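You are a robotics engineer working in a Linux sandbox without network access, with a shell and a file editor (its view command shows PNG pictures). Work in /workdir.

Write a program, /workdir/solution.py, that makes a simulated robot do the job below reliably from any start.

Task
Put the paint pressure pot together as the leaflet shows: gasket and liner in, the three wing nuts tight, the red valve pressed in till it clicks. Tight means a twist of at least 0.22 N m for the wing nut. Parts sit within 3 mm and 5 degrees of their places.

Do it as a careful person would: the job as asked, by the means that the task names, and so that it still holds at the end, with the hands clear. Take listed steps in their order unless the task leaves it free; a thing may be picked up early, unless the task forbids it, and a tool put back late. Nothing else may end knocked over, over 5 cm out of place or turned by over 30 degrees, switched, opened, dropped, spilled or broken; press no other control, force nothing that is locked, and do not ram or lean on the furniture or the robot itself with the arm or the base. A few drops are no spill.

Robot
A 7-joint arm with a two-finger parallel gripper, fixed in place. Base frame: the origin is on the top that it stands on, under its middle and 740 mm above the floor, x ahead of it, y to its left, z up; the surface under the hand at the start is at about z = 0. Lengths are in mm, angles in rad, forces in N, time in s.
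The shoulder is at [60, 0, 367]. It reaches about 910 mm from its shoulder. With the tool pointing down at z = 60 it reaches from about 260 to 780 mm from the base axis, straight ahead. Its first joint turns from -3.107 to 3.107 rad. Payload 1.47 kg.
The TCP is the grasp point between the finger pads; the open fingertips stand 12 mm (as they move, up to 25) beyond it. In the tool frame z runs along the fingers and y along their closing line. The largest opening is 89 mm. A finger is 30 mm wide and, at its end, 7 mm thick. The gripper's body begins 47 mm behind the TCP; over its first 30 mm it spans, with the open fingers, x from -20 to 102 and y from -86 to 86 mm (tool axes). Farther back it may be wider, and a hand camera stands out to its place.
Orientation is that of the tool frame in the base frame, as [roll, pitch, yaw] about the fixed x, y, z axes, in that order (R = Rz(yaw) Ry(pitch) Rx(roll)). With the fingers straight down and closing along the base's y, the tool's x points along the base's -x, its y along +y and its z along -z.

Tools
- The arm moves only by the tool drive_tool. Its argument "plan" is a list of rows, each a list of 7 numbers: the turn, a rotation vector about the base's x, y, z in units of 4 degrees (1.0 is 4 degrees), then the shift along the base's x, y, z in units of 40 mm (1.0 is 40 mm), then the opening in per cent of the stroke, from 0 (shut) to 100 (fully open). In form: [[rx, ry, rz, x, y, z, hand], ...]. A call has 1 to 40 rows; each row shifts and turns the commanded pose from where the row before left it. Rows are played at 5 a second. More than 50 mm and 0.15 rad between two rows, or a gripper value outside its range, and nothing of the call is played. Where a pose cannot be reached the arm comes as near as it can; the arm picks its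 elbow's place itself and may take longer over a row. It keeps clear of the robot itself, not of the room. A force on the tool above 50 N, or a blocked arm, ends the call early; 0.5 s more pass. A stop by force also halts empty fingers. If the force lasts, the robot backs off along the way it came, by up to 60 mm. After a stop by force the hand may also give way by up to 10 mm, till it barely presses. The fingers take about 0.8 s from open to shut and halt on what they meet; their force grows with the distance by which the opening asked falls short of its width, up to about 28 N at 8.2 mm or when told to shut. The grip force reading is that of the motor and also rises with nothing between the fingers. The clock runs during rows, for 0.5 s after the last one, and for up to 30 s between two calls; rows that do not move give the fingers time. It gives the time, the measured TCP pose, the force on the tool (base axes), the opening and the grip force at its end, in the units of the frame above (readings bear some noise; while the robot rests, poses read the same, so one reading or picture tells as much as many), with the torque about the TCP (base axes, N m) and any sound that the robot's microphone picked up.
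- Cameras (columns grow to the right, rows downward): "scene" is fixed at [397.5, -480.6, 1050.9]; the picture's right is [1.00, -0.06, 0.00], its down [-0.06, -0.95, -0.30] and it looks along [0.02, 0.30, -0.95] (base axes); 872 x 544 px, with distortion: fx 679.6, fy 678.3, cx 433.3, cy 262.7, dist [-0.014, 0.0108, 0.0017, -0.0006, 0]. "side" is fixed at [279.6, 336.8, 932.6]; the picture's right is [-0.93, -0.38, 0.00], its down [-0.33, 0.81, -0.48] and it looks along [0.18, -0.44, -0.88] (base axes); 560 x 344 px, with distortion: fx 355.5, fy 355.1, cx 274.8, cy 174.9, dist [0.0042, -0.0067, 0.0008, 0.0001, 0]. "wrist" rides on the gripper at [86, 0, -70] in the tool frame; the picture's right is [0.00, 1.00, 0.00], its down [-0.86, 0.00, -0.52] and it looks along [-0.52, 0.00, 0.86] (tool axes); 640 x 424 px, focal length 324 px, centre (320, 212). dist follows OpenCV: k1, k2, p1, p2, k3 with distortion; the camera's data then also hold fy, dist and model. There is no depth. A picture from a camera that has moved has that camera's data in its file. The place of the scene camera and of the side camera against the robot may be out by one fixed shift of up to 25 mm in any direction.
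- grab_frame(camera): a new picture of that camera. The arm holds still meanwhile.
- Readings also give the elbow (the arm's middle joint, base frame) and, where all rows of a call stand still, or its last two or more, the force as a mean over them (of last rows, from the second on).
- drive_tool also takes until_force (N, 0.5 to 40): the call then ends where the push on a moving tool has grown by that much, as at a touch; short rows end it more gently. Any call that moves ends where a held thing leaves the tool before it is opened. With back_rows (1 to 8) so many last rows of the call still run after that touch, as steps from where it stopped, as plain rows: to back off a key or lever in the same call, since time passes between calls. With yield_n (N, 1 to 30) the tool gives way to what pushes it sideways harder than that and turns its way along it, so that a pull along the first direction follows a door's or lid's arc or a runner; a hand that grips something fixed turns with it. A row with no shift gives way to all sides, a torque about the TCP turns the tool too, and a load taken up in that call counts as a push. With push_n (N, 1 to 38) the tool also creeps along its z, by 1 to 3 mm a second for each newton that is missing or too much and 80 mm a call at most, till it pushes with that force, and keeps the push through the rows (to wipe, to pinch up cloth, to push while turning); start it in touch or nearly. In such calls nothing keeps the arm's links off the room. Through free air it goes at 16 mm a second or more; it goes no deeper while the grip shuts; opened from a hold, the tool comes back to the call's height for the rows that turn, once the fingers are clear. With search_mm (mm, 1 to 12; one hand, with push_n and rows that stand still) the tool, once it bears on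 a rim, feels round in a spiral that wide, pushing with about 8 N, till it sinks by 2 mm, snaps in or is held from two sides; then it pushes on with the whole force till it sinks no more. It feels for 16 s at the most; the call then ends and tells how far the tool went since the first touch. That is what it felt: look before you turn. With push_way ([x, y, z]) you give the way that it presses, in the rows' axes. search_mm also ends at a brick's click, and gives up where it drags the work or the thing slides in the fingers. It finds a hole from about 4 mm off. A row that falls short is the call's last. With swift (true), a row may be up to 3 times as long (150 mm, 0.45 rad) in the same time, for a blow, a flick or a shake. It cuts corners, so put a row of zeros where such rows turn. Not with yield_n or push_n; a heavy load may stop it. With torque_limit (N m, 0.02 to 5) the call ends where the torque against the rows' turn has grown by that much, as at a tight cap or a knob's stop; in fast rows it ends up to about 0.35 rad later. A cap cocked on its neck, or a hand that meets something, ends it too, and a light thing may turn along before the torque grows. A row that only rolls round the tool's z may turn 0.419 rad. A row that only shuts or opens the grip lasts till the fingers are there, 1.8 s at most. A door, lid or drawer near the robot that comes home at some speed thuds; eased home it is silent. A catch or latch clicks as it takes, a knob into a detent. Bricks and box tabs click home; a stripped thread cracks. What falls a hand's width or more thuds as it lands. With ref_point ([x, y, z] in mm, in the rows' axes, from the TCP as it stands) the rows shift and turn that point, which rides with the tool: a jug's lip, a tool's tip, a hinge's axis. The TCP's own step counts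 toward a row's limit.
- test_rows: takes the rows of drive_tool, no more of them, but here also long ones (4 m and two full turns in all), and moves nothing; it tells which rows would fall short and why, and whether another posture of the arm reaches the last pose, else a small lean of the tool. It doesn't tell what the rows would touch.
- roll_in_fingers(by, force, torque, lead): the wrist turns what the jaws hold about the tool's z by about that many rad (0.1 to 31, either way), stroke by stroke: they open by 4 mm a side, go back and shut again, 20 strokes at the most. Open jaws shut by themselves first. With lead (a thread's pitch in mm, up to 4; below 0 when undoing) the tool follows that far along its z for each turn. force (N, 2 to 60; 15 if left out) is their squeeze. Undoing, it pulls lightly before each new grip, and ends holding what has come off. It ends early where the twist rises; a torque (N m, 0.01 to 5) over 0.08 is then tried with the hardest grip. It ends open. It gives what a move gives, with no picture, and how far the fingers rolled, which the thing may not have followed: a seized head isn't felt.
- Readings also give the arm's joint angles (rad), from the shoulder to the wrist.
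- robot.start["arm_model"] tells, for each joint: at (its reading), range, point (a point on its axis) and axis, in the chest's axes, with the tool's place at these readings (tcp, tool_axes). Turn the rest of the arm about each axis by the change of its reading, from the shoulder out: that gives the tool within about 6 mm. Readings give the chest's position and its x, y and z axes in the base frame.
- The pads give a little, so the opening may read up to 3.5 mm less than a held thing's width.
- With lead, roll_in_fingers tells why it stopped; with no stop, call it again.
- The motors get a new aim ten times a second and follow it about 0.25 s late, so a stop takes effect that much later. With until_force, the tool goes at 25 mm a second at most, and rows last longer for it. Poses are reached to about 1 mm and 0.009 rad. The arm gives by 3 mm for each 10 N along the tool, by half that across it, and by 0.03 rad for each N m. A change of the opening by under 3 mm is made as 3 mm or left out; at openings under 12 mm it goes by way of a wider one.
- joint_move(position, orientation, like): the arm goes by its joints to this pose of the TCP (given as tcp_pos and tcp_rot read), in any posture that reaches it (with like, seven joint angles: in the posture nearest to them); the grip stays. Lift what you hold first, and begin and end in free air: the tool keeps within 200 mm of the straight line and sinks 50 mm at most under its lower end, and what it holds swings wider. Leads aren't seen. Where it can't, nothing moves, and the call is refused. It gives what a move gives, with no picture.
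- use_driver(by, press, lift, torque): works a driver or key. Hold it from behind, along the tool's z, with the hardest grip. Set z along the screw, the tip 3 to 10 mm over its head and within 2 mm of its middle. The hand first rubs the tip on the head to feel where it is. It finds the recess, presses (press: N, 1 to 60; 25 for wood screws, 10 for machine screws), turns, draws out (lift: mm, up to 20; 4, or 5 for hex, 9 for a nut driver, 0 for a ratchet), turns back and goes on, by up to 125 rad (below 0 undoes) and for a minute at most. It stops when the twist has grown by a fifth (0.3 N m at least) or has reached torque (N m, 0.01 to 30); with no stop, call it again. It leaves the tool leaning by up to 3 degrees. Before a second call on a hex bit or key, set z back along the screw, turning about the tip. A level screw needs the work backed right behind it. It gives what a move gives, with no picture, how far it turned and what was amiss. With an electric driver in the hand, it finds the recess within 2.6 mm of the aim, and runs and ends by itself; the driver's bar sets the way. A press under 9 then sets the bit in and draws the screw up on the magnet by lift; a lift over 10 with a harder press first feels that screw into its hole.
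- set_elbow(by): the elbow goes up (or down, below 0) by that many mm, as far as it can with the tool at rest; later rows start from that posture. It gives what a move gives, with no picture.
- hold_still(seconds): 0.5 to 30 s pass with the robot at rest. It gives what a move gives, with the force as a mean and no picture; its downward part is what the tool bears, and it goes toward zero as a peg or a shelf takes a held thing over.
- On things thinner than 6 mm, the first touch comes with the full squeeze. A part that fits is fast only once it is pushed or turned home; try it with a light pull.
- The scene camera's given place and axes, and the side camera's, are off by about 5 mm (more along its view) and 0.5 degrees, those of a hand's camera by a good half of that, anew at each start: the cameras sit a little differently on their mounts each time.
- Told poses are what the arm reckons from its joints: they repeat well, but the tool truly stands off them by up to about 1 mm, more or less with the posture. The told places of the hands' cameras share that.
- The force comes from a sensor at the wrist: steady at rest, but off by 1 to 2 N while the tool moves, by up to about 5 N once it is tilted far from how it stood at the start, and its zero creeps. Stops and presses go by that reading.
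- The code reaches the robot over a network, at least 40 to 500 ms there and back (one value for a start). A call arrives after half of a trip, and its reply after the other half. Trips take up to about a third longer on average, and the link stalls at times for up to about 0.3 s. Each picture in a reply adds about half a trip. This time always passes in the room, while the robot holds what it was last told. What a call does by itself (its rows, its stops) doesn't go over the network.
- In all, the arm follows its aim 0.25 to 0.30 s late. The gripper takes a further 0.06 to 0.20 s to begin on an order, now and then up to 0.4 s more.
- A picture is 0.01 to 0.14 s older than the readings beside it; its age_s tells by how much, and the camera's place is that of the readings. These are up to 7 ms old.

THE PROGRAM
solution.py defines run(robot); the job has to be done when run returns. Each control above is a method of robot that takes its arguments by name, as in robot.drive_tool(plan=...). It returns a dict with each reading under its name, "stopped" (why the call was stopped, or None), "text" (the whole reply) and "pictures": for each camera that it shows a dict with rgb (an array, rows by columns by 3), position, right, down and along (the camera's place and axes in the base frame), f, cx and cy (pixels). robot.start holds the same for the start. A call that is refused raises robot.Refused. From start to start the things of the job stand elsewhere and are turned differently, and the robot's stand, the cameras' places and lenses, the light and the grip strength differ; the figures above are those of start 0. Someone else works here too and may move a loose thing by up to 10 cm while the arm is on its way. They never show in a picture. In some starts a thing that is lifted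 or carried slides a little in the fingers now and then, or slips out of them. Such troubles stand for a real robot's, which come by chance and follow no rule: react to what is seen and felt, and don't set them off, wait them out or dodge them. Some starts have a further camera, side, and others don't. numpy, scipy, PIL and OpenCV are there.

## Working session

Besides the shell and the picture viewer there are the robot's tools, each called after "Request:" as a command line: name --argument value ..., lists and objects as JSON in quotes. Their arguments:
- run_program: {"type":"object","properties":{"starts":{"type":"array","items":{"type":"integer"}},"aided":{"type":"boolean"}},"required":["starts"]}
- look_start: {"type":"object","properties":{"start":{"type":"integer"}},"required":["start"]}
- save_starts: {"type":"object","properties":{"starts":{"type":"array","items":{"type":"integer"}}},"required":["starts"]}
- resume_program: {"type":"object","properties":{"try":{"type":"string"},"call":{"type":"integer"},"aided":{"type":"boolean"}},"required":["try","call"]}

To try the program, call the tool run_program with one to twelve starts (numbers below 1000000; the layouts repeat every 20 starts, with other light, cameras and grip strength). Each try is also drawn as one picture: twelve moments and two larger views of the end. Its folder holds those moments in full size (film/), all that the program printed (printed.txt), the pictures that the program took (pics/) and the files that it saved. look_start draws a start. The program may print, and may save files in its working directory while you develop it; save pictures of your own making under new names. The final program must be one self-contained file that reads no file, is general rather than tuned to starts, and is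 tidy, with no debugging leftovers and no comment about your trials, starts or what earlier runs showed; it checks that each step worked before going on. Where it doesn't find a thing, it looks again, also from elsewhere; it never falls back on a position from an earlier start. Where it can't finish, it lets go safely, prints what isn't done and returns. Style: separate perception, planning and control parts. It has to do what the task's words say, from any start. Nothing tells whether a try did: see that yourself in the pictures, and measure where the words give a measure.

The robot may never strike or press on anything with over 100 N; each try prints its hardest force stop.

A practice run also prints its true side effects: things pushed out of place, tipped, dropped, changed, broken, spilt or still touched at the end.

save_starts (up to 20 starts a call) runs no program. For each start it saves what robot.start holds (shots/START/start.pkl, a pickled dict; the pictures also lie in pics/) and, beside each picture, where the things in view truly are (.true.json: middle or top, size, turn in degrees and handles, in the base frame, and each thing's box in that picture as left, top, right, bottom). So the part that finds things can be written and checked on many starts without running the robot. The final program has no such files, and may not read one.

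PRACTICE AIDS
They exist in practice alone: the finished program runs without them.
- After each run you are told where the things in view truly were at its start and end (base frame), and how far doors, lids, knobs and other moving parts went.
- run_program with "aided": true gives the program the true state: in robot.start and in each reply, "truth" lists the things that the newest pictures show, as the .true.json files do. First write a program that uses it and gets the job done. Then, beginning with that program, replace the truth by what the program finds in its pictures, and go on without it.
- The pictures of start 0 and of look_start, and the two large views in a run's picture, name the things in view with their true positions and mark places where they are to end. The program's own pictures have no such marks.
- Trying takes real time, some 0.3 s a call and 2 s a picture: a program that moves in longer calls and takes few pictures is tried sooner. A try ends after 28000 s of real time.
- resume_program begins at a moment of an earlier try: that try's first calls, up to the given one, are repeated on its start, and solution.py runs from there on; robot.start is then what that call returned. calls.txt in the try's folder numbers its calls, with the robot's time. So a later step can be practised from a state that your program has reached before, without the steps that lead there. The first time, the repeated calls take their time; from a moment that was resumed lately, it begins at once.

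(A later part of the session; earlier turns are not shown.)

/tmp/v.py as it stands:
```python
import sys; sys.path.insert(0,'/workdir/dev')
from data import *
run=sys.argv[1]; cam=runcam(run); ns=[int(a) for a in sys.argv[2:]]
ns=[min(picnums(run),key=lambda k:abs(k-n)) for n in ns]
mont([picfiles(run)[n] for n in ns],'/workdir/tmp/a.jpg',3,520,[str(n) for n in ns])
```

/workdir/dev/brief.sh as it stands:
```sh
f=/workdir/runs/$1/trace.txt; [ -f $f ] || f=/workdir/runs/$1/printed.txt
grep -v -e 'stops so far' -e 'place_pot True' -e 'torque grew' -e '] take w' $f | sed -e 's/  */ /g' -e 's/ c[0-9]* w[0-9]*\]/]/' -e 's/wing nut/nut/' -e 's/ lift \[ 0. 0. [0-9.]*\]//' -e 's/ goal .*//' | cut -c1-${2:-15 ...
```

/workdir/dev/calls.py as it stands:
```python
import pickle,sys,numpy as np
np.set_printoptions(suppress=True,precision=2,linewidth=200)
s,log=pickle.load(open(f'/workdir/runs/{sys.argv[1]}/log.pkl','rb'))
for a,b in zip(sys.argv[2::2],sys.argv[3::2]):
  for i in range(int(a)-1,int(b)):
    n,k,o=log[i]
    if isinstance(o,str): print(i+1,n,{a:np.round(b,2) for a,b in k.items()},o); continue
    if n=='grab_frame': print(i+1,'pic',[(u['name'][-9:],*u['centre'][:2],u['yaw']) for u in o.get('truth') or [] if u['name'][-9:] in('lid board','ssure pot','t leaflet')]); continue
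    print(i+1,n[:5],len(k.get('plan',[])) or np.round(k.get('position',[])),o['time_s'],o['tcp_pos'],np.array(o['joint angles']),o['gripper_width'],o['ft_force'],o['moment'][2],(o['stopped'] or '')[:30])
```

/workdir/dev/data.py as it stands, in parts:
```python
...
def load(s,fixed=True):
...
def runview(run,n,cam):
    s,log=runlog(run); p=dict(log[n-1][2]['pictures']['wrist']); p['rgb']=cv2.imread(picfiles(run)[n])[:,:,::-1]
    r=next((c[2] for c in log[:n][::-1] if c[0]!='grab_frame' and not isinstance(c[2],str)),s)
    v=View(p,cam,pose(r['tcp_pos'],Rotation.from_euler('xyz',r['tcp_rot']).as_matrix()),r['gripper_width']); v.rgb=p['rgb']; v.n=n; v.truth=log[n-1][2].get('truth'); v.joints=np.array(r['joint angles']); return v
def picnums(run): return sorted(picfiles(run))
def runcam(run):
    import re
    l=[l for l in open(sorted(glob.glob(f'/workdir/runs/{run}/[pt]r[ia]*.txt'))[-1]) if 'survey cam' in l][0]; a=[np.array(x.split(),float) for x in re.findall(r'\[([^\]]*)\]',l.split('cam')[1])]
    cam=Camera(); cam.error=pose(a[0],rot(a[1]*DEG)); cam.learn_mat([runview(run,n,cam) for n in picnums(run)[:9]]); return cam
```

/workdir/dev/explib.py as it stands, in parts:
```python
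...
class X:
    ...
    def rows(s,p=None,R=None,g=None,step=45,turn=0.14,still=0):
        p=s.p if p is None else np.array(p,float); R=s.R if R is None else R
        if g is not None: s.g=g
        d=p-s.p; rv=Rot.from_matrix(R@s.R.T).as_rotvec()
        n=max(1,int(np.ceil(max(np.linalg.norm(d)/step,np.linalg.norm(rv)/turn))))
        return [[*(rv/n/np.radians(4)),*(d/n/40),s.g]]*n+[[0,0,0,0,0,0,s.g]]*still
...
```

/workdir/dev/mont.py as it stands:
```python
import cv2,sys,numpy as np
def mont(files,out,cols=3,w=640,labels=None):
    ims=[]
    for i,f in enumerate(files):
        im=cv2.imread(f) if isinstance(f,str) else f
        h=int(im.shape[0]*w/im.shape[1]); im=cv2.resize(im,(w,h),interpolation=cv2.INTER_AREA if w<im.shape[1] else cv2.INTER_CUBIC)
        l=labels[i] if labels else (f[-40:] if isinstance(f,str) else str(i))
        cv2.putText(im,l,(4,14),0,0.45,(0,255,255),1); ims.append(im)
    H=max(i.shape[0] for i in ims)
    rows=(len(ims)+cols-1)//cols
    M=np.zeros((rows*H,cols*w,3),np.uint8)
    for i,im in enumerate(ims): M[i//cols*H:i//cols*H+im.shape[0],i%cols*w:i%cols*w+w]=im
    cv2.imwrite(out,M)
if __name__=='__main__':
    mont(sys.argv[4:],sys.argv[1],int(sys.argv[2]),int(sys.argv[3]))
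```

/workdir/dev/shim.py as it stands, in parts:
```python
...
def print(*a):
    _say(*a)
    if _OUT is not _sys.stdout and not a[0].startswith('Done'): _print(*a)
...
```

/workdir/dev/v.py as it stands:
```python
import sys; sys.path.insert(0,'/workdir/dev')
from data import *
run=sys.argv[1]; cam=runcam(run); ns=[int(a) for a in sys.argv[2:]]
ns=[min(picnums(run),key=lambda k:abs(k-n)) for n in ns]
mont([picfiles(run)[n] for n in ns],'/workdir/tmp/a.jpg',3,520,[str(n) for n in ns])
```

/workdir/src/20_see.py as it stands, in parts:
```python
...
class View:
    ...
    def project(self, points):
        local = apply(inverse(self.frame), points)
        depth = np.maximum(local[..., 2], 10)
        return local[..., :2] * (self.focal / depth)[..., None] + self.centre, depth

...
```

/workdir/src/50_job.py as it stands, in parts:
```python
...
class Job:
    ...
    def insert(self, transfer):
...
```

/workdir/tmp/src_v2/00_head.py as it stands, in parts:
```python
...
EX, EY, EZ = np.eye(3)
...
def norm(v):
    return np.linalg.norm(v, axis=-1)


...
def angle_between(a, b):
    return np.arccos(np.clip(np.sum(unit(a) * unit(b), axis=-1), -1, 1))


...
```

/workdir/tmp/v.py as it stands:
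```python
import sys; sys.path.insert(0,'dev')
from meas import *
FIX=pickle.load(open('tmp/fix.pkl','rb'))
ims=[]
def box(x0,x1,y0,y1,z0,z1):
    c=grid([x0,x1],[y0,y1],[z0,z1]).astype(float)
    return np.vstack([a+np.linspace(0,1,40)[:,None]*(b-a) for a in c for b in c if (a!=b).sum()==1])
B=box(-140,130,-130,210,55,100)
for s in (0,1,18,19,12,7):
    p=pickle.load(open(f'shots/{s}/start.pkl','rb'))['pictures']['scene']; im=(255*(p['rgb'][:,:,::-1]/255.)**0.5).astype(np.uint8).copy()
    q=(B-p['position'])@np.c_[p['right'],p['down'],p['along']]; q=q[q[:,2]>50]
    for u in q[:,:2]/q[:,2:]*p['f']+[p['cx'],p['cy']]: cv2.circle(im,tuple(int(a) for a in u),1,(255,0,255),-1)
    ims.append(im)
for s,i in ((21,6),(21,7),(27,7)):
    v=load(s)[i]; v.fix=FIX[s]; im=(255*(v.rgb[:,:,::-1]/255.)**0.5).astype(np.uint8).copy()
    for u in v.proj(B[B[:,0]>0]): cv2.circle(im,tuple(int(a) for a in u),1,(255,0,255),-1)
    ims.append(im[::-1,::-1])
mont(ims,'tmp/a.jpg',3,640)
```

```bash
cd /workdir; for s in 56 43 48; do echo == $s; sh dev/brief.sh 021_start$s 220 | grep -e tighten -e REFUSED -e 'place_pot F' -e 'move False' -e '] end' -e 'gasket' -e '!' ; done
```

```text
== 56
 gasket board [263.2 113.8 0. ] T0.0 Y-38 s0.79 
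 gasket [235.6 78.7 17.7] T0.1 Y0 s0.86 
[35 84s] place 2v gasket [235.5 78.8 17.2] T0.0 Y3 s0.78 | err [-0.5 -0.2 -0.2] T0 Y-38.0
[46 101s] see_in_hand d [-1.3 -0.4 -0.7] r [-0.6 -0.2 -0.1] w16.8 gasket [ 388.2 -128.4 152.5] T0.7 Y26 s0.83 | err [-0.8 -0.4 0.1] T1 Y-16.0
[50 107s] see_in_hand d [ 0.3 0.6 -0.1] r [0.1 0.1 0.1] w16.8 gasket [ 389. -130. 113.7] T0.1 Y26 s0.78 | err [-1. 0.1 0.3] T0 Y-16.0
[54 113s] move False left [-0.8 0.2 11.2] F [-0.2, 0.9, 0.1]
[61 122s] place 2v gasket [ 388.9 -128.6 92.2] T0.0 Y20 s0.81 | err [-1.1 -0.6 -0.2] T0 Y-16.0
[61 122s] Done: the gasket.
[86 175s] move False left [0.5 0.6 9.1] F [-0.2, 0.2, 0.4]
[117 223s] move False left [-0.3 -0.4 39.1] F [0.4, 0.2, -2.7]
[121 227s] move False left [ 0.2 0. 40. ] F [0.2, 0.1, -2.8]
[125 234s] move False left [0.7 0.3 3.1] F [0.3, 0.0, -2.8]
[153 276s] move False left [ 0.7 -0.4 11.1] F [0.2, 0.0, -0.6]
[157 281s] move False left [-0.3 -0.3 3.6] F [0.1, -0.1, 0.1]
[205 404s] move False left [ 0. -0.3 3.2] F [0.4, 0.1, 0.3]
[264 575s] move False left [-0.2 0.1 11.8] F [0.8, 0.2, -1.2]
[288 611s] move False left [ 0.9 -0.2 3.9] F [0.6, 0.5, -0.1]
[340 744s] tighten (0.67:0.01) (0.14:0.00) (0.11:0.01) (0.68:0.01) 1.82:0.04 -1.22:0.00 0.78!-0.13 0.79:0.19 0.83:0.21 0.87:0.21 0.90:0.28 0.94:0.27 0.97:0.34 1.00:0.34 1.03:0.44
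[369 804s] tighten (0.91:0.01) 1.87:0.02 -1.28:0.00 1.85:0.07 -1.31:0.01 -0.19!-0.15 -0.16:0.25 -0.13:0.28 -0.09:0.28 -0.06:0.31 -0.02:0.25 0.01:0.29 0.05:0.34 0.09:0.40
[392 848s] tighten (0.24:0.01) 1.85:0.04 -1.27:0.01 -0.08!-0.18 -0.07:0.24 -0.03:0.28 0.00:0.29 0.04:0.29 0.07:0.29 0.11:0.39 0.14:0.49
[408 874s] tighten (0.68:0.00) 1.05!-0.07 1.07:0.45
[425 900s] tighten (-0.29:0.00) 0.11!-0.18 0.13:0.21 0.16:0.40 0.20:0.40
[439 924s] tighten (-0.27:0.01) 0.13!-0.16 0.14:0.35 0.18:0.45
[453 948s] tighten (0.68:0.01) 1.04!-0.05 1.06:0.49
[467 971s] tighten (-0.21:0.01) 0.17!-0.08 0.19:0.36 0.21:0.47
[480 994s] tighten (-0.24:0.01) 0.17!-0.09 0.19:0.47
[503 1028s] move False left [ 0.4 0.1 11.8] F [-0.1, 0.7, -1.1]
[507 1032s] move False left [-0.6 0.5 11.6] F [-0.4, 0.4, -0.8]
[511 1037s] move False left [0.2 0.2 7.8] F [1.0, -0.3, -1.8]
[515 1041s] move False left [-0.2 1.4 10.6] F [0.4, 0.2, -1.2]
[517 1044s] move False left [ 0.2 -0.7 10.9] F [0.0, -0.2, -1.4]
[520 1047s] move False left [ 0.6 -0.1 12.6] F [0.6, 1.1, -0.6]
[524 1051s] move False left [ 0.3 -0.3 13.4] F [-0.2, 0.3, -1.2]
[526 1054s] move False left [ 1.3 -0.2 11.6] F [2.6, -0.3, -0.5]
[530 1060s] move False left [ 0.8 -0.2 13.6] F [0.1, 0.1, -0.7]
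[534 1065s] move False left [ 1.1 -0.5 12.2] F [0.6, -1.1, -1.0]
[538 1069s] move False left [ 0.2 -0. 13.8] F [-0.1, 0.4, -0.6]
[542 1074s] move False left [-0.1 -1.5 9.7] F [1.4, -2.8, -1.6]
[546 1078s] move False left [ 0.2 0.5 13.2] F [0.4, 3.1, 0.4]
[549 1082s] move False left [-0.2 -0.3 12.1] F [-0.4, -0.4, -1.1]
[551 1084s] move False left [ 0.7 0.2 12.7] F [0.6, 0.8, -0.8]
[559 1093s] move False left [-0.2 0.6 3.5] F [-0.2, 0.3, -0.3]
[570 1112s] ! drive_tool ['heard: snap']
[570 1112s] move False left [ 0.4 -0.5 20.8] F [0.0, 0.1, -0.4]
[574 1120s] end
== 43
 gasket board [264.2 213.2 -0. ] T0.0 Y-66 s0.80 
 gasket [223.1 194.8 16.4] T0.4 Y1 s0.83 
[33 61s] place 2v gasket [223.1 195.6 17.2] T0.0 Y3 s0.86 | err [-0.9 -0.4 -0.2] T0 Y-66.0
[45 79s] see_in_hand d [-1.9 -0.1 0.4] r [ 0.1 -0.3 -0.3] w16.5 gasket [438.4 -25.3 152.2] T0.4 Y-104 s0.72 | err [-1.6 0.7 0.8] T0 Y-173.0
[50 86s] see_in_hand d [-0.2 0.3 0.2] r [ 0. 0.3 -0.1] w16.5 gasket [439.5 -25.7 113.7] T0.3 Y-104 s0.57 | err [-1.6 0.3 0.3] T0 Y-173.0
[54 93s] move False left [ 0.2 -0. 10.5] F [0.1, -0.2, 0.3]
[61 102s] place 2v gasket [441.2 -25.2 91.9] T0.0 Y-113 s0.81 | err [ 0.2 0.8 -0.5] T0 Y-173.0
[61 102s] Done: the gasket.
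[87 152s] move False left [0.2 0.2 9.8] F [-0.5, 0.2, 0.6]
[122 212s] move False left [-0.7 1. 3.5] F [-0.1, 0.1, -2.5]
[148 252s] move False left [-0.1 0.3 3.2] F [0.5, 0.1, 0.3]
[197 382s] move False left [-0.1 -0.2 3.1] F [0.0, -0.3, 0.7]
[244 501s] move False left [0.2 0.2 3.2] F [0.3, -0.6, 0.6]
[305 650s] tighten (-0.52:0.01) (-0.22:0.00) (-0.27:0.01) (-0.42:0.00) 1.84:-0.03 -1.28:0.00 0.83!-0.03 0.85:0.24 0.88:0.22 0.92:0.25 0.95:0.22 0.99:0.25 1.02:0.25 1.06:0.29 1.09:0.26 1.12:0.28 1.16:0.31 1.19:0.37 1.23:0
[342 718s] tighten (0.63:0.01) 1.82:0.04 -1.23:-0.01 1.77:0.07 -1.28:0.01 0.01!-0.19 0.03:0.19 0.07:0.24 0.10:0.21 0.13:0.24 0.16:0.20 0.20:0.26 0.23:0.31 0.27:0.29 0.30:0.30 0.34:0.27 0.37:0.32 0.40:0.30 0.44:0.34 0.47:
[366 765s] tighten (-0.18:0.01) 1.87:0.04 -1.26:0.00 0.33!-0.12 0.35:0.20 0.39:0.26 0.42:0.22 0.45:0.23 0.49:0.23 0.52:0.24 0.56:0.35 0.59:0.35
[379 790s] tighten (0.92:0.01) 1.30!-0.10 1.31:0.52
[399 821s] tighten (0.15:0.01) 0.54!-0.11 0.56:0.28 0.60:0.24 0.63:0.33 0.67:0.33 0.69:0.28 0.73:0.29 0.76:0.40 0.80:0.33
[416 850s] tighten (0.21:0.00) 0.60!-0.15 0.62:0.30 0.66:0.28 0.68:0.28 0.71:0.32 0.76:0.37
[429 872s] tighten (0.92:0.00) 1.31!-0.11 1.33:0.50
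[443 897s] tighten (0.42:0.00) 0.81!-0.15 0.83:0.37 0.86:0.38
[457 921s] tighten (0.36:0.00) 0.76!-0.08 0.78:0.35 0.81:0.39
[478 954s] move False left [0.1 0.1 5.9] F [0.1, -0.4, 0.1]
[491 975s] ! drive_tool ['heard: snap']
[491 975s] move False left [ 0.5 0. 20.8] F [-0.2, -0.2, 0.4]
[495 983s] end
== 48
 gasket board [216.9 177.3 -0. ] T0.0 Y-51 s0.76 
 gasket [181.7 149. 16.9] T0.4 Y3 s0.84 
[34 60s] place 2v gasket [182.3 148.8 16.8] T0.0 Y2 s0.66 | err [ 1.3 0.8 -0.6] T0 Y-51.0
[46 78s] see_in_hand d [ 0.1 -0. 8.1] r [-10.5 -8.6 0.2] w17.3 gasket [331.5 -11.6 144.2] T13.4 Y-101 s0.70 | err [0.7 0. 0.8] T13 Y-156.0
[50 82s] see_in_hand d [ 0.1 0.1 -0.2] r [-0. 0.1 -0.1] w17.3 gasket [333. -10.1 151.9] T0.4 Y-101 s0.77 | err [ 1. -0.1 0.5] T1 Y-155.0
[52 85s] see_in_hand d [ 0.3 0.1 -0.1] r [-0.1 -0. 0.1] w17.3 gasket [332.9 -10.2 113.6] T0.2 Y-101 s0.73 | err [0.9 0.8 0.2] T0 Y-155.0
[55 89s] move False left [ 0.6 -0.4 8. ] F [0.0, -0.3, 0.7]
[62 99s] place 2v gasket [333.4 -11.4 92.1] T0.0 Y-104 s0.81 | err [ 1.4 -0.4 -0.3] T0 Y-155.0
[62 99s] Done: the gasket.
[87 145s] move False left [ 0.5 -0.1 9.9] F [0.1, 0.1, 1.0]
[115 189s] move False left [-0.3 -0.3 3.1] F [0.2, 0.2, -2.2]
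[140 225s] move False left [0.5 0. 3.2] F [-0.1, 0.3, 0.1]
[184 336s] place_pot False 1v pot [332.6 -10. -0. ] T0.0 Y33 s0.82 | err [ 0.6 0. -0. ] T0 Y-88.0
[190 343s] place_pot False 1v pot [332.4 -10.3 -0. ] T0.0 Y32 s0.82 | err [ 0.4 -0.3 -0. ] T0 Y-88.0
[194 349s] move False left [-0. 0.4 3.2] F [0.3, 1.2, 1.0]
[242 466s] move False left [ 0.6 -0.1 3. ] F [1.3, 0.4, -0.3]
[296 604s] tighten (-2.86:0.01) (-0.96:0.02) (-0.38:0.01) (-0.72:0.01) 1.59:0.02 -1.19:0.00 1.53:0.34 -1.26:0.00 -1.24!-0.15 -1.22:0.19 -1.19:0.35 -1.16:0.33 -1.12:0.35 -1.10:0.36
[331 664s] tighten (1.01:0.00) 1.78:0.04 -1.05:0.02 1.58:0.10 -1.22:0.01 -0.66!-0.14 -0.64:0.28 -0.61:0.29 -0.58:0.25 -0.55:0.31 -0.52:0.24 -0.48:0.22 -0.45:0.33 -0.42:0.35 -0.39:0.30 -0.36:0.38 -0.33:0.28 -0.30:0.34 -0.
[357 712s] tighten (-0.36:0.01) 1.85:0.05 -1.27:0.01 0.26!-0.17 0.28:0.22 0.32:0.22 0.35:0.30 0.39:0.26 0.41:0.30 0.45:0.33 0.48:0.29 0.52:0.36 0.56:0.38
[370 732s] tighten (-1.57:0.00) -1.22!-0.02 -1.20:0.47
[386 756s] tighten (-0.79:0.00) -0.42!-0.18 -0.40:0.27 -0.37:0.30 -0.34:0.26 -0.31:0.63
[401 779s] tighten (0.15:0.01) 0.55!-0.19 0.57:0.25 0.60:0.34 0.64:0.39
[414 800s] tighten (-1.56:0.01) -1.21!0.00 -1.19:0.62
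[428 821s] tighten (-0.67:0.01) -0.33!0.00 -0.30:0.44 -0.29:0.79
[442 843s] tighten (0.25:0.00) 0.63!-0.17 0.66:0.37 0.69:0.43
[461 869s] move False left [-0.2 0.1 10. ] F [0.4, 0.1, 0.0]
[463 871s] move False left [ 0. 0. 11.4] F [0.3, 0.5, 0.0]
[467 876s] move False left [ 0.6 -0.5 9.6] F [1.8, -2.4, -0.7]
[471 879s] move False left [-0.9 0.5 9.5] F [0.3, 0.8, -0.2]
[475 883s] move False left [-0.3 0.2 11.6] F [0.9, 0.2, 0.7]
[477 885s] move False left [-0.2 0.4 10.2] F [0.4, 0.5, -0.5]
[479 887s] move False left [ 0.7 -0.3 12.5] F [0.2, 0.1, 0.7]
[483 891s] move False left [ 1.7 -0.2 10.9] F [0.7, -0.3, 0.4]
[487 895s] move False left [ 0.6 -0.5 12.6] F [0.2, 0.3, 0.1]
[491 899s] move False left [ 0.4 -0.7 11.5] F [0.8, -0.2, 0.4]
[495 903s] move False left [ 0.1 0.7 11.3] F [-0.2, 0.4, 0.6]
[499 907s] move False left [-0. -0.6 12. ] F [0.2, -0.7, 0.1]
[503 911s] move False left [ 0.3 0.1 11.4] F [0.3, 0.8, 0.7]
[507 915s] move False left [ 0.8 0.2 12.4] F [0.9, 0.4, 0.2]
[511 919s] move False left [ 0.5 -0.2 11.1] F [1.7, 0.3, 0.2]
[516 924s] move False left [-0.5 0.4 9.6] F [0.7, -0.2, -0.1]
[520 928s] move False left [ 0.6 0.3 11.7] F [0.0, 0.1, 0.2]
[523 931s] move False left [ 0.3 0. 10.1] F [0.6, -1.8, 0.8]
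[527 935s] move False left [-0.5 0.6 10.2] F [0.0, 0.6, 0.2]
[531 939s] move False left [ 0. 0.2 11.1] F [0.0, 0.2, 0.8]
[533 941s] move False left [ 0.6 -0.1 5.4] F [0.8, 1.0, -0.4]
[546 959s] ! drive_tool ['heard: snap']
[546 959s] move False left [ 1.7 0.3 21.4] F [0.1, 1.2, 1.1]
[550 966s] end
```

```bash
cd /workdir/dev; python3 calls.py 021_start56 499 512 552 560 | cut -c1-200; cat > /tmp/d.py <<'EOF'
import sys; sys.path.insert(0,'/workdir/dev')
from data import *
ims=[]
for run,c in (('021_start56',(389,-129,146)),('021_start48',(332,-10,146))):
    cam=runcam(run); L=[]
    for n in picnums(run):
        if 135<n<460:
            v=runview(run,n,cam); uv,d=v.project(np.array(c,float))
            if np.all(np.abs(uv-v.centre)<v.centre-40): L.append((d+150*angle_between(v.eye-c,EZ),uv,d,v))
    for _,uv,d,v in sorted(L,key=lambda x:x[0])[:12:3]:
        h=int(18*324/d); ims.append(cv2.getRectSubPix(v.rgb[:,:,::-1].copy(),(2*h,2*h),tuple(map(float,uv))))
mont(ims,'/workdir/tmp/a.jpg',4,330)
EOF
python3 /tmp/d.py
```

```text
499 pic [('ssure pot', 389.0, -129.0, -79.0), ('lid board', 571.0, -263.0, -49.0), ('t leaflet', 599.0, 158.0, -50.0)]
500 drive 1 1024.1 [386.0, -129.8, 202.3] [-0.36 -0.2  -0.02  2.66 -0.01  0.66 -0.02] 20.1 [0.1, 0.4, -1.3] 0.01 
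501 drive 1 1025.1 [386.4, -128.3, 202.3] [-0.35 -0.2  -0.02  2.66 -0.    0.66 -0.02] 20.1 [0.3, 0.2, -1.3] 0.01 
502 drive 1 1026.1 [386.9, -129.4, 202.2] [-0.35 -0.2  -0.02  2.65 -0.    0.66 -0.02] 20.1 [0.2, 0.2, -1.2] 0.01 
503 drive 8 1028.0 [387.4, -128.7, 191.1] [-0.35 -0.16 -0.02  2.66 -0.01  0.63 -0.01] 20.1 [-0.1, 0.7, -1.1] 0.01 stopped in row 6: the force on
504 drive 1 1029.1 [388.7, -129.3, 193.6] [-0.35 -0.17 -0.02  2.66 -0.    0.63 -0.02] 20.1 [0.0, 0.3, -1.3] 0.01 
505 drive 1 1030.1 [388.1, -128.5, 194.5] [-0.35 -0.17 -0.02  2.66 -0.    0.63 -0.02] 20.1 [0.2, 0.1, -1.3] 0.01 
506 drive 1 1031.1 [388.1, -128.3, 194.3] [-0.35 -0.17 -0.02  2.66 -0.01  0.64  0.01] 20.1 [0.4, 0.3, -1.2] 0.01 
507 drive 6 1032.5 [387.7, -128.3, 190.9] [-0.35 -0.16 -0.02  2.66 -0.01  0.63 -0.  ] 20.1 [-0.4, 0.4, -0.8] 0.01 stopped in row 3: the force on
508 drive 1 1033.5 [386.2, -128.4, 194.4] [-0.35 -0.18 -0.02  2.67 -0.    0.62 -0.02] 20.1 [0.1, 0.2, -1.2] 0.01 
509 drive 1 1034.5 [386.2, -128.3, 193.0] [-0.35 -0.17 -0.02  2.66 -0.01  0.64 -0.01] 20.1 [0.4, 0.2, -1.5] 0.01 
510 drive 1 1035.4 [386.0, -128.2, 194.6] [-0.35 -0.18 -0.02  2.67 -0.01  0.63  0.  ] 20.1 [0.3, 0.2, -1.2] 0.01 
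511 drive 6 1037.2 [386.1, -127.8, 187.1] [-0.35 -0.17 -0.02  2.69 -0.    0.59 -0.02] 20.1 [1.0, -0.3, -1.8] 0.01 stopped in row 5: the force on
512 drive 1 1038.2 [387.1, -128.5, 189.5] [-0.35 -0.15 -0.03  2.66  0.    0.63 -0.02] 20.1 [2.7, 3.6, -2.9] 0.01 
552 drive 1 1085.2 [385.7, -128.8, 202.2] [-0.35 -0.2  -0.03  2.66 -0.02  0.66  0.01] 20.1 [0.2, 0.3, -1.3] 0.0 
553 joint [ 387. -129.  202.] 1086.3 [387.2, -129.3, 201.8] [-0.35 -0.19 -0.03  2.65 -0.01  0.67  0.01] 20.1 [0.3, 0.3, -1.3] 0.01 
554 pic [('ssure pot', 389.0, -129.0, -79.0), ('lid board', 571.0, -263.0, -49.0), ('t leaflet', 599.0, 158.0, -50.0)]
555 pic [('ssure pot', 389.0, -129.0, -79.0), ('lid board', 571.0, -263.0, -49.0), ('t leaflet', 599.0, 158.0, -50.0)]
556 drive 1 1088.9 [388.3, -128.7, 203.6] [-0.34 -0.19 -0.03  2.64 -0.01  0.68  0.01] 20.1 [-0.1, -0.1, -1.4] 0.01 
557 drive 1 1089.9 [388.2, -128.8, 202.5] [-0.34 -0.18 -0.03  2.64 -0.02  0.68  0.01] 20.1 [0.1, 0.1, -1.2] 0.01 
558 drive 1 1090.9 [388.8, -129.7, 203.4] [-0.34 -0.18 -0.03  2.63 -0.01  0.69  0.  ] 20.1 [0.1, 0.1, -1.2] 0.01 
559 drive 8 1093.4 [388.2, -128.6, 183.5] [-0.34 -0.13 -0.03  2.65 -0.01  0.62  0.  ] 20.1 [-0.2, 0.3, -0.3] 0.01 stopped in row 8: the force on
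560 drive 1 1094.6 [388.2, -128.6, 183.4] [-0.34 -0.13 -0.03  2.65 -0.01  0.62  0.  ] 28.4 [0.1, 0.1, -1.1] 0.01 
```

View /workdir/tmp/a.jpg

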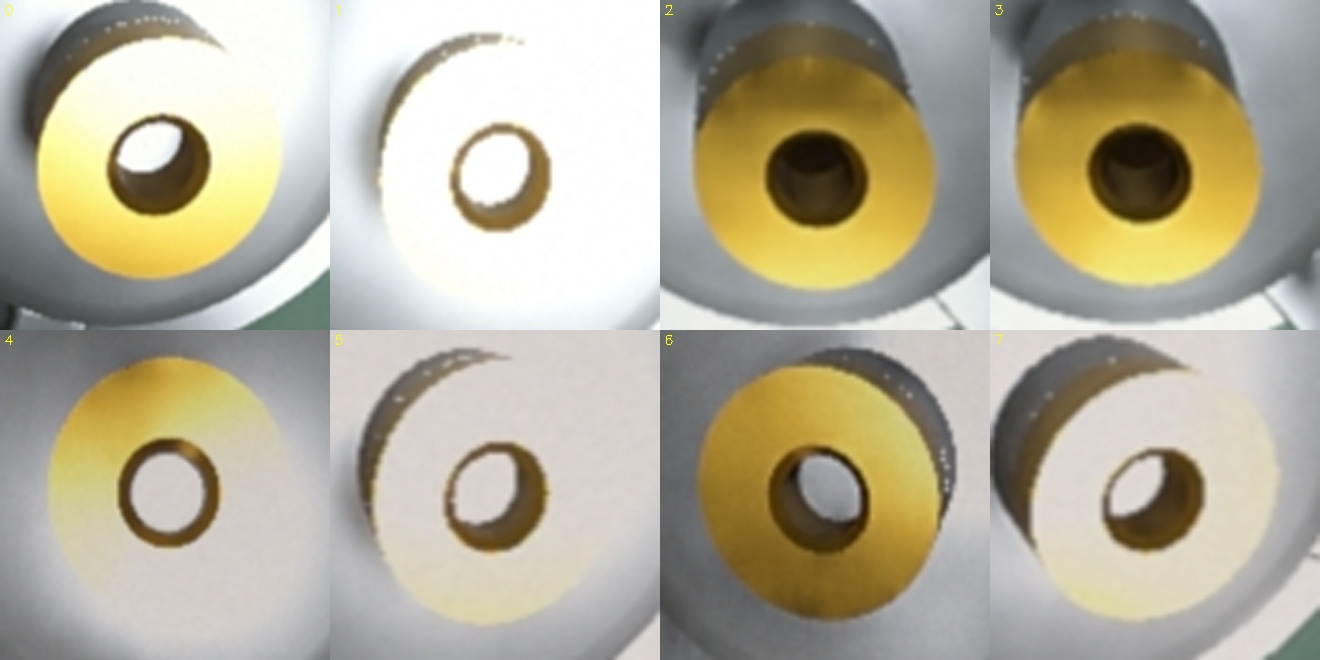

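```bash
cd /workdir/dev; cat > t_exec.py <<'EOF'
import pickle,glob,numpy as np
np.set_printoptions(suppress=True,precision=2,linewidth=200)
for f in sorted(glob.glob('/workdir/runs/02[01]*/log.pkl')):
    s,log=pickle.load(open(f,'rb')); cmd=np.array(s['tcp_pos']); rows=[]; prev=np.zeros(3); lastp=cmd
    for i,(n,k,o) in enumerate(log):
        if isinstance(o,str) or n=='grab_frame': continue
        p=np.array(o['tcp_pos'])
        if n=='joint_move': d=k['position']-cmd; turn=1
        else: d=40*np.sum(k['plan'],0)[3:6]; turn=np.abs(np.array(k['plan'])[:,:3]).sum()*0.07
        cmd=cmd+d
        if o['stopped']: cmd=p; prev=np.zeros(3); lastp=p; continue
        e=p-cmd; rows.append((n=='joint_move',np.linalg.norm(d),turn,*e,*prev,*d,*(p-lastp))); prev=e; lastp=p
    R=np.array(rows); print(f[14:26])
    for name,m in (('joint',R[:,0]==1),('still',(R[:,0]==0)&(R[:,1]==0)&(R[:,2]==0)),('tiny',(R[:,0]==0)&(R[:,1]>0)&(R[:,1]<2)&(R[:,2]<.1)),('2-8',(R[:,0]==0)&(R[:,1]>2)&(R[:,1]<8)),('long',(R[:,0]==0)&(R[:,1]>8))):
        r=R[m]; print('   ',name,len(r),'mean',r[:,3:6].mean(0),'sd',r[:,3:6].std(0),'corr prev',np.array([np.corrcoef(r[:,3+a],r[:,6+a])[0,1] for a in range(3)]),'gain',np.array([np.polyfit(r[:,9+a],r[:,12+a],1)[0] for a in range(3)]) if name=='tiny' else '')
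EOF
python3 t_exec.py 2>&1 | head -40
```

```text
020_start0/l
    joint 192 mean [-0.02 -0.04  0.  ] sd [0.41 0.49 0.48] corr prev [-0.05  0.35  0.07] gain 
    still 99 mean [-0.   -0.02  0.03] sd [0.37 0.35 0.29] corr prev [0.77 0.78 0.44] gain 
    tiny 36 mean [-0.08 -0.03 -0.01] sd [0.4  0.43 0.39] corr prev [0.45 0.45 0.38] gain [1.24 1.28 1.35]
    2-8 16 mean [-0.14  0.23  0.21] sd [0.3  0.33 0.31] corr prev [0.06 0.43 0.03] gain 
    long 70 mean [-0.21  0.06 -0.08] sd [0.39 0.34 0.46] corr prev [0.51 0.31 0.06] gain 
020_start12/
    joint 169 mean [-0.05 -0.05 -0.02] sd [0.37 0.46 0.35] corr prev [0.22 0.14 0.12] gain 
    still 80 mean [-0.02 -0.13  0.01] sd [0.34 0.79 0.35] corr prev [0.83 0.73 0.53] gain 
    tiny 40 mean [ 0.03 -0.11  0.09] sd [0.31 0.38 0.41] corr prev [-0.05  0.1   0.43] gain [1.29 1.62 1.27]
    2-8 19 mean [-0.05  0.17 -0.02] sd [0.25 0.43 0.4 ] corr prev [0.44 0.4  0.22] gain 
    long 58 mean [-0.09  0.07  0.53] sd [0.81 0.7  2.92] corr prev [0.34 0.81 0.1 ] gain 
020_start16/
    joint 178 mean [-0.09 -0.08 -0.02] sd [0.42 0.41 0.36] corr prev [0.06 0.18 0.03] gain 
    still 24 mean [-0.05  0.16  0.22] sd [0.27 0.32 0.27] corr prev [0.19 0.75 0.68] gain 
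    tiny 22 mean [ 0.03 -0.05  0.14] sd [0.3  0.34 0.34] corr prev [-0.05 -0.21  0.15] gain [1.1  1.65 1.39]
    2-8 6 mean [-0.05  0.03  0.07] sd [0.25 0.21 0.33] corr prev [ 0.24 -0.78  0.23] gain 
    long 23 mean [-0.19  0.17  0.09] sd [0.37 0.36 0.43] corr prev [0.25 0.63 0.47] gain 
020_start7/l
    joint 236 mean [-0.08 -0.03  0.08] sd [0.36 0.36 0.44] corr prev [0.18 0.06 0.25] gain 
    still 97 mean [-0.01 -0.05  0.07] sd [0.32 0.38 0.4 ] corr prev [0.58 0.71 0.63] gain 
    tiny 53 mean [-0.08 -0.03  0.15] sd [0.43 0.36 0.37] corr prev [0.48 0.2  0.38] gain [1.29 1.47 1.39]
    2-8 22 mean [-0.04 -0.07  0.34] sd [0.38 0.28 0.38] corr prev [0.21 0.32 0.4 ] gain 
    long 71 mean [-0.19 -0.09  0.07] sd [0.4  0.44 0.46] corr prev [0.14 0.57 0.52] gain 
021_start43/
    joint 114 mean [0.02 0.01 0.1 ] sd [0.42 0.43 0.36] corr prev [0.11 0.03 0.18] gain 
    still 80 mean [0.15 0.01 0.11] sd [0.46 0.35 0.39] corr prev [0.7  0.63 0.67] gain 
    tiny 31 mean [ 0.25 -0.13  0.27] sd [0.5  0.36 0.39] corr prev [0.48 0.05 0.3 ] gain [1.3  1.54 1.42]
    2-8 8 mean [ 0.12 -0.12  0.24] sd [0.36 0.4  0.42] corr prev [ 0.21 -0.02 -0.33] gain 
    long 51 mean [-0.1   0.02  0.07] sd [0.44 0.36 0.4 ] corr prev [0.51 0.37 0.49] gain 
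021_start48/
    joint 118 mean [0.   0.05 0.07] sd [0.4  0.34 0.36] corr prev [0.14 0.18 0.31] gain 
    still 82 mean [-0.07 -0.04  0.08] sd [0.33 0.37 0.28] corr prev [0.64 0.9  0.52] gain 
    tiny 51 mean [-0.18  0.05  0.12] sd [0.59 0.41 0.32] corr prev [0.68 0.63 0.34] gain [1.26 1.41 1.37]
    2-8 27 mean [-0.22  0.07  0.08] sd [0.59 0.54 0.26] corr prev [0.09 0.07 0.2 ] gain 
    long 52 mean [-0.19 -0.02  0.08] sd [0.4  0.37 0.34] corr prev [0.45 0.47 0.49] gain 
021_start55/
    joint 156 mean [0.06 0.03 0.03] sd [0.39 0.41 0.35] corr prev [0.14 0.06 0.21] gain 
    still 95 mean [-0.04 -0.13  0.05] sd [0.41 0.84 0.28] corr prev [0.6  0.69 0.74] gain 
    tiny 93 mean [-0.07 -0.01  0.08] sd [0.8  0.45 0.6 ] corr prev [0.79 0.43 0.71] gain [1.09 1.4  1.08]
```

```bash
cd /workdir; sh dev/brief.sh 021_start56 170 | awk -F'[[ ]' '$2>=228 && $2<=300'; python3 dev/calls.py 021_start56 260 290 | cut -c1-170; cd dev; python3 v.py 021_start56 251 260 284
```

```text
[233 492s] place 2v nut [ 369.5 -183.5 120. ] T0.0 Y97 s0.71 | err [-0.5 -0.5 0.6] T0 Y97.0
[244 521s] place 2v nut [ 672.2 -319.4 9.3] T91.6 Y45 s0.76 | err [-0.8 -0.7 1. ] T90 Y-135.0
[250 536s] place 4v nut [ 671.9 -319.6 9.1] T90.6 Y46 s0.76 | err [-0.9 -0.7 1. ] T90 Y-135.0
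[250 536s] to_seat NONE
[250 536s] to_mat w37 cost 5.64 lean 13/75 tipz 25.2
[262 570s] see_in_hand d [-0.3 0.1 0.1] r [-0.3 0.1 0.2] w36.7 nut [ 314.9 -390.1 48.1] T24.9 Y90 s0.72 | err [-0.2 -0.2 -0.4] T25 Y-91.0
[264 575s] move False left [-0.2 0.1 11.8] F [0.8, 0.2, -1.2]
[273 588s] place 2v nut [ 315.3 -390.1 0. ] T0.0 Y85 s0.81 | err [-0.7 -0.1 -0.4] T0 Y-94.0
[273 588s] to_seat w18 cost 0.15 lean 0/0 tipz 2.5
[284 604s] see_in_hand d [ 0.3 0.4 -1.1] r [0.3 0.6 3.5] w17.2 nut [ 446. -117. 145.9] T0.5 Y157 s0.55 | err [0.9 0.9 1.5] T0 Y-20.0
[288 611s] move False left [ 0.9 -0.2 3.9] F [0.6, 0.5, -0.1]
[295 620s] place 2v nut [ 445.4 -118.3 126.4] T0.0 Y157 s0.77 | err [-0.6 -0.3 0. ] T0 Y-23.0
260 joint [ 305. -394.  183.] 568.8 [304.8, -394.6, 183.9] [-1.55  0.54  0.03  2.18  1.32  1.38 -2.62] 36.7 [0.7, 0.4, -1.5] -0.01 
261 joint [ 305. -394.   76.] 570.1 [304.5, -394.3, 76.0] [-1.58  0.85  0.07  2.03  1.34  1.31 -2.78] 36.7 [1.0, 0.4, -1.2] -0.01 
262 pic [('ssure pot', 389.0, -128.0, -79.0), ('lid board', 571.0, -263.0, -49.0)]
263 drive 1 571.9 [305.8, -393.4, 77.6] [-1.57  0.84  0.07  2.04  1.34  1.31 -2.79] 36.7 [1.0, 0.3, -1.2] 0.01 
264 drive 14 575.4 [304.8, -394.0, 33.5] [-1.57  0.98  0.07  1.95  1.34  1.3  -2.83] 36.7 [0.8, 0.2, -1.2] 0.02 stopped in row 13: the force o
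265 drive 1 576.8 [304.5, -394.0, 33.5] [-1.57  0.98  0.07  1.95  1.34  1.3  -2.83] 45.6 [0.9, 0.5, 1.0] -0.02 
266 drive 3 578.2 [261.5, -402.7, 44.8] [-1.63  0.96  0.02  1.94  1.27  1.37 -2.81] 45.6 [0.8, 0.0, -1.2] 0.04 
267 drive 1 579.8 [261.9, -402.5, 44.6] [-1.63  0.96  0.02  1.94  1.27  1.37 -2.81] 88.7 [0.9, 0.2, -1.1] 0.02 
268 joint [ 261. -402.  135.] 581.6 [261.8, -402.0, 135.3] [-1.67  0.69  0.05  2.09  1.23  1.39 -2.69] 88.7 [0.9, 0.1, -1.0] 0.02 
269 joint [ 311. -392.  123.] 584.2 [310.8, -392.2, 123.7] [-0.99  0.34 -0.01  2.26  0.01  0.53 -1.22] 88.7 [0.3, 0.0, -0.7] 0.0 
270 joint [ 311. -392.  106.] 585.2 [310.7, -392.1, 106.3] [-0.99  0.39 -0.01  2.26  0.02  0.49 -1.22] 88.7 [0.3, -0.1, -0.6] 0.0 
271 pic [('ssure pot', 389.0, -128.0, -79.0), ('lid board', 571.0, -263.0, -49.0)]
272 joint [ 305. -400.  105.] 588.1 [305.0, -400.6, 105.8] [-1.11  0.46  0.02  2.12  0.35  0.72  0.09] 88.7 [0.3, 0.2, -0.3] 0.01 
273 pic [('ssure pot', 389.0, -128.0, -79.0), ('lid board', 571.0, -263.0, -49.0)]
274 drive 1 592.5 [305.0, -400.3, 105.5] [-1.11  0.46  0.02  2.12  0.35  0.72  0.08] 36.0 [0.3, 0.2, -0.2] 0.01 
275 joint [ 315. -390.   73.] 593.9 [314.9, -390.3, 72.4] [-0.99  0.48  0.    2.24 -0.01  0.42  0.4 ] 36.0 [0.3, -0.3, -0.5] 0.01 
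276 pic [('ssure pot', 389.0, -128.0, -79.0), ('lid board', 571.0, -263.0, -49.0)]
277 drive 3 596.9 [315.6, -389.8, 31.5] [-0.99  0.6  -0.    2.22  0.    0.32  0.4 ] 36.0 [0.4, -0.2, -0.7] 0.01 
278 drive 1 597.9 [315.7, -389.9, 28.5] [-0.99  0.61 -0.    2.22  0.    0.31  0.4 ] 36.0 [0.4, -0.1, -0.5] 0.0 
279 drive 1 599.3 [315.6, -389.8, 28.4] [-0.99  0.61 -0.    2.22  0.    0.31  0.4 ] 17.2 [0.3, -0.2, -0.5] 0.0 
280 drive 4 600.9 [315.4, -389.5, 70.2] [-0.98  0.48 -0.01  2.25  0.01  0.4   0.4 ] 17.2 [0.4, -0.3, -0.7] 0.0 
281 joint [ 316. -389.  181.] 602.2 [315.5, -389.3, 180.2] [-0.96  0.21 -0.02  2.25  0.01  0.68  0.39] 17.2 [0.2, -0.2, -0.5] 0.01 
282 joint [ 445. -118.  173.] 604.0 [445.6, -116.8, 173.3] [-0.35  0.05  0.06  2.48  0.    0.61 -0.22] 17.2 [0.1, -0.6, -0.7] 0.01 
283 pic [('ssure pot', 389.0, -128.0, -79.0), ('lid board', 571.0, -263.0, -49.0), ('t leaflet', 599.0, 158.0, -50.0)]
284 pic [('ssure pot', 389.0, -128.0, -79.0), ('lid board', 571.0, -263.0, -49.0), ('t leaflet', 599.0, 158.0, -50.0)]
285 drive 1 606.4 [444.9, -117.6, 171.9] [-0.35  0.06  0.06  2.48 -0.01  0.61 -0.21] 17.2 [0.4, -0.3, -0.8] 0.0 
286 drive 1 607.4 [445.0, -117.7, 172.1] [-0.35  0.06  0.06  2.48 -0.01  0.61 -0.21] 17.2 [0.5, -0.1, -0.9] 0.0 
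287 drive 1 608.4 [446.1, -117.1, 171.8] [-0.35  0.06  0.06  2.48 -0.01  0.61 -0.21] 17.2 [0.4, -0.2, -0.8] 0.01 
288 drive 7 610.8 [446.3, -117.5, 154.9] [-0.35  0.11  0.06  2.48 -0.01  0.56 -0.21] 17.2 [0.6, 0.5, -0.1] 0.04 stopped in row 7: the force on
289 drive 1 612.1 [445.7, -118.2, 154.8] [-0.35  0.1   0.05  2.49 -0.01  0.55 -0.2 ] 27.2 [0.4, 0.1, -0.6] 0.0 
290 drive 3 613.6 [445.2, -117.4, 199.8] [-0.35 -0.01  0.05  2.46 -0.    0.69 -0.21] 27.2 [0.4, -0.2, -0.5] 0.01 
```

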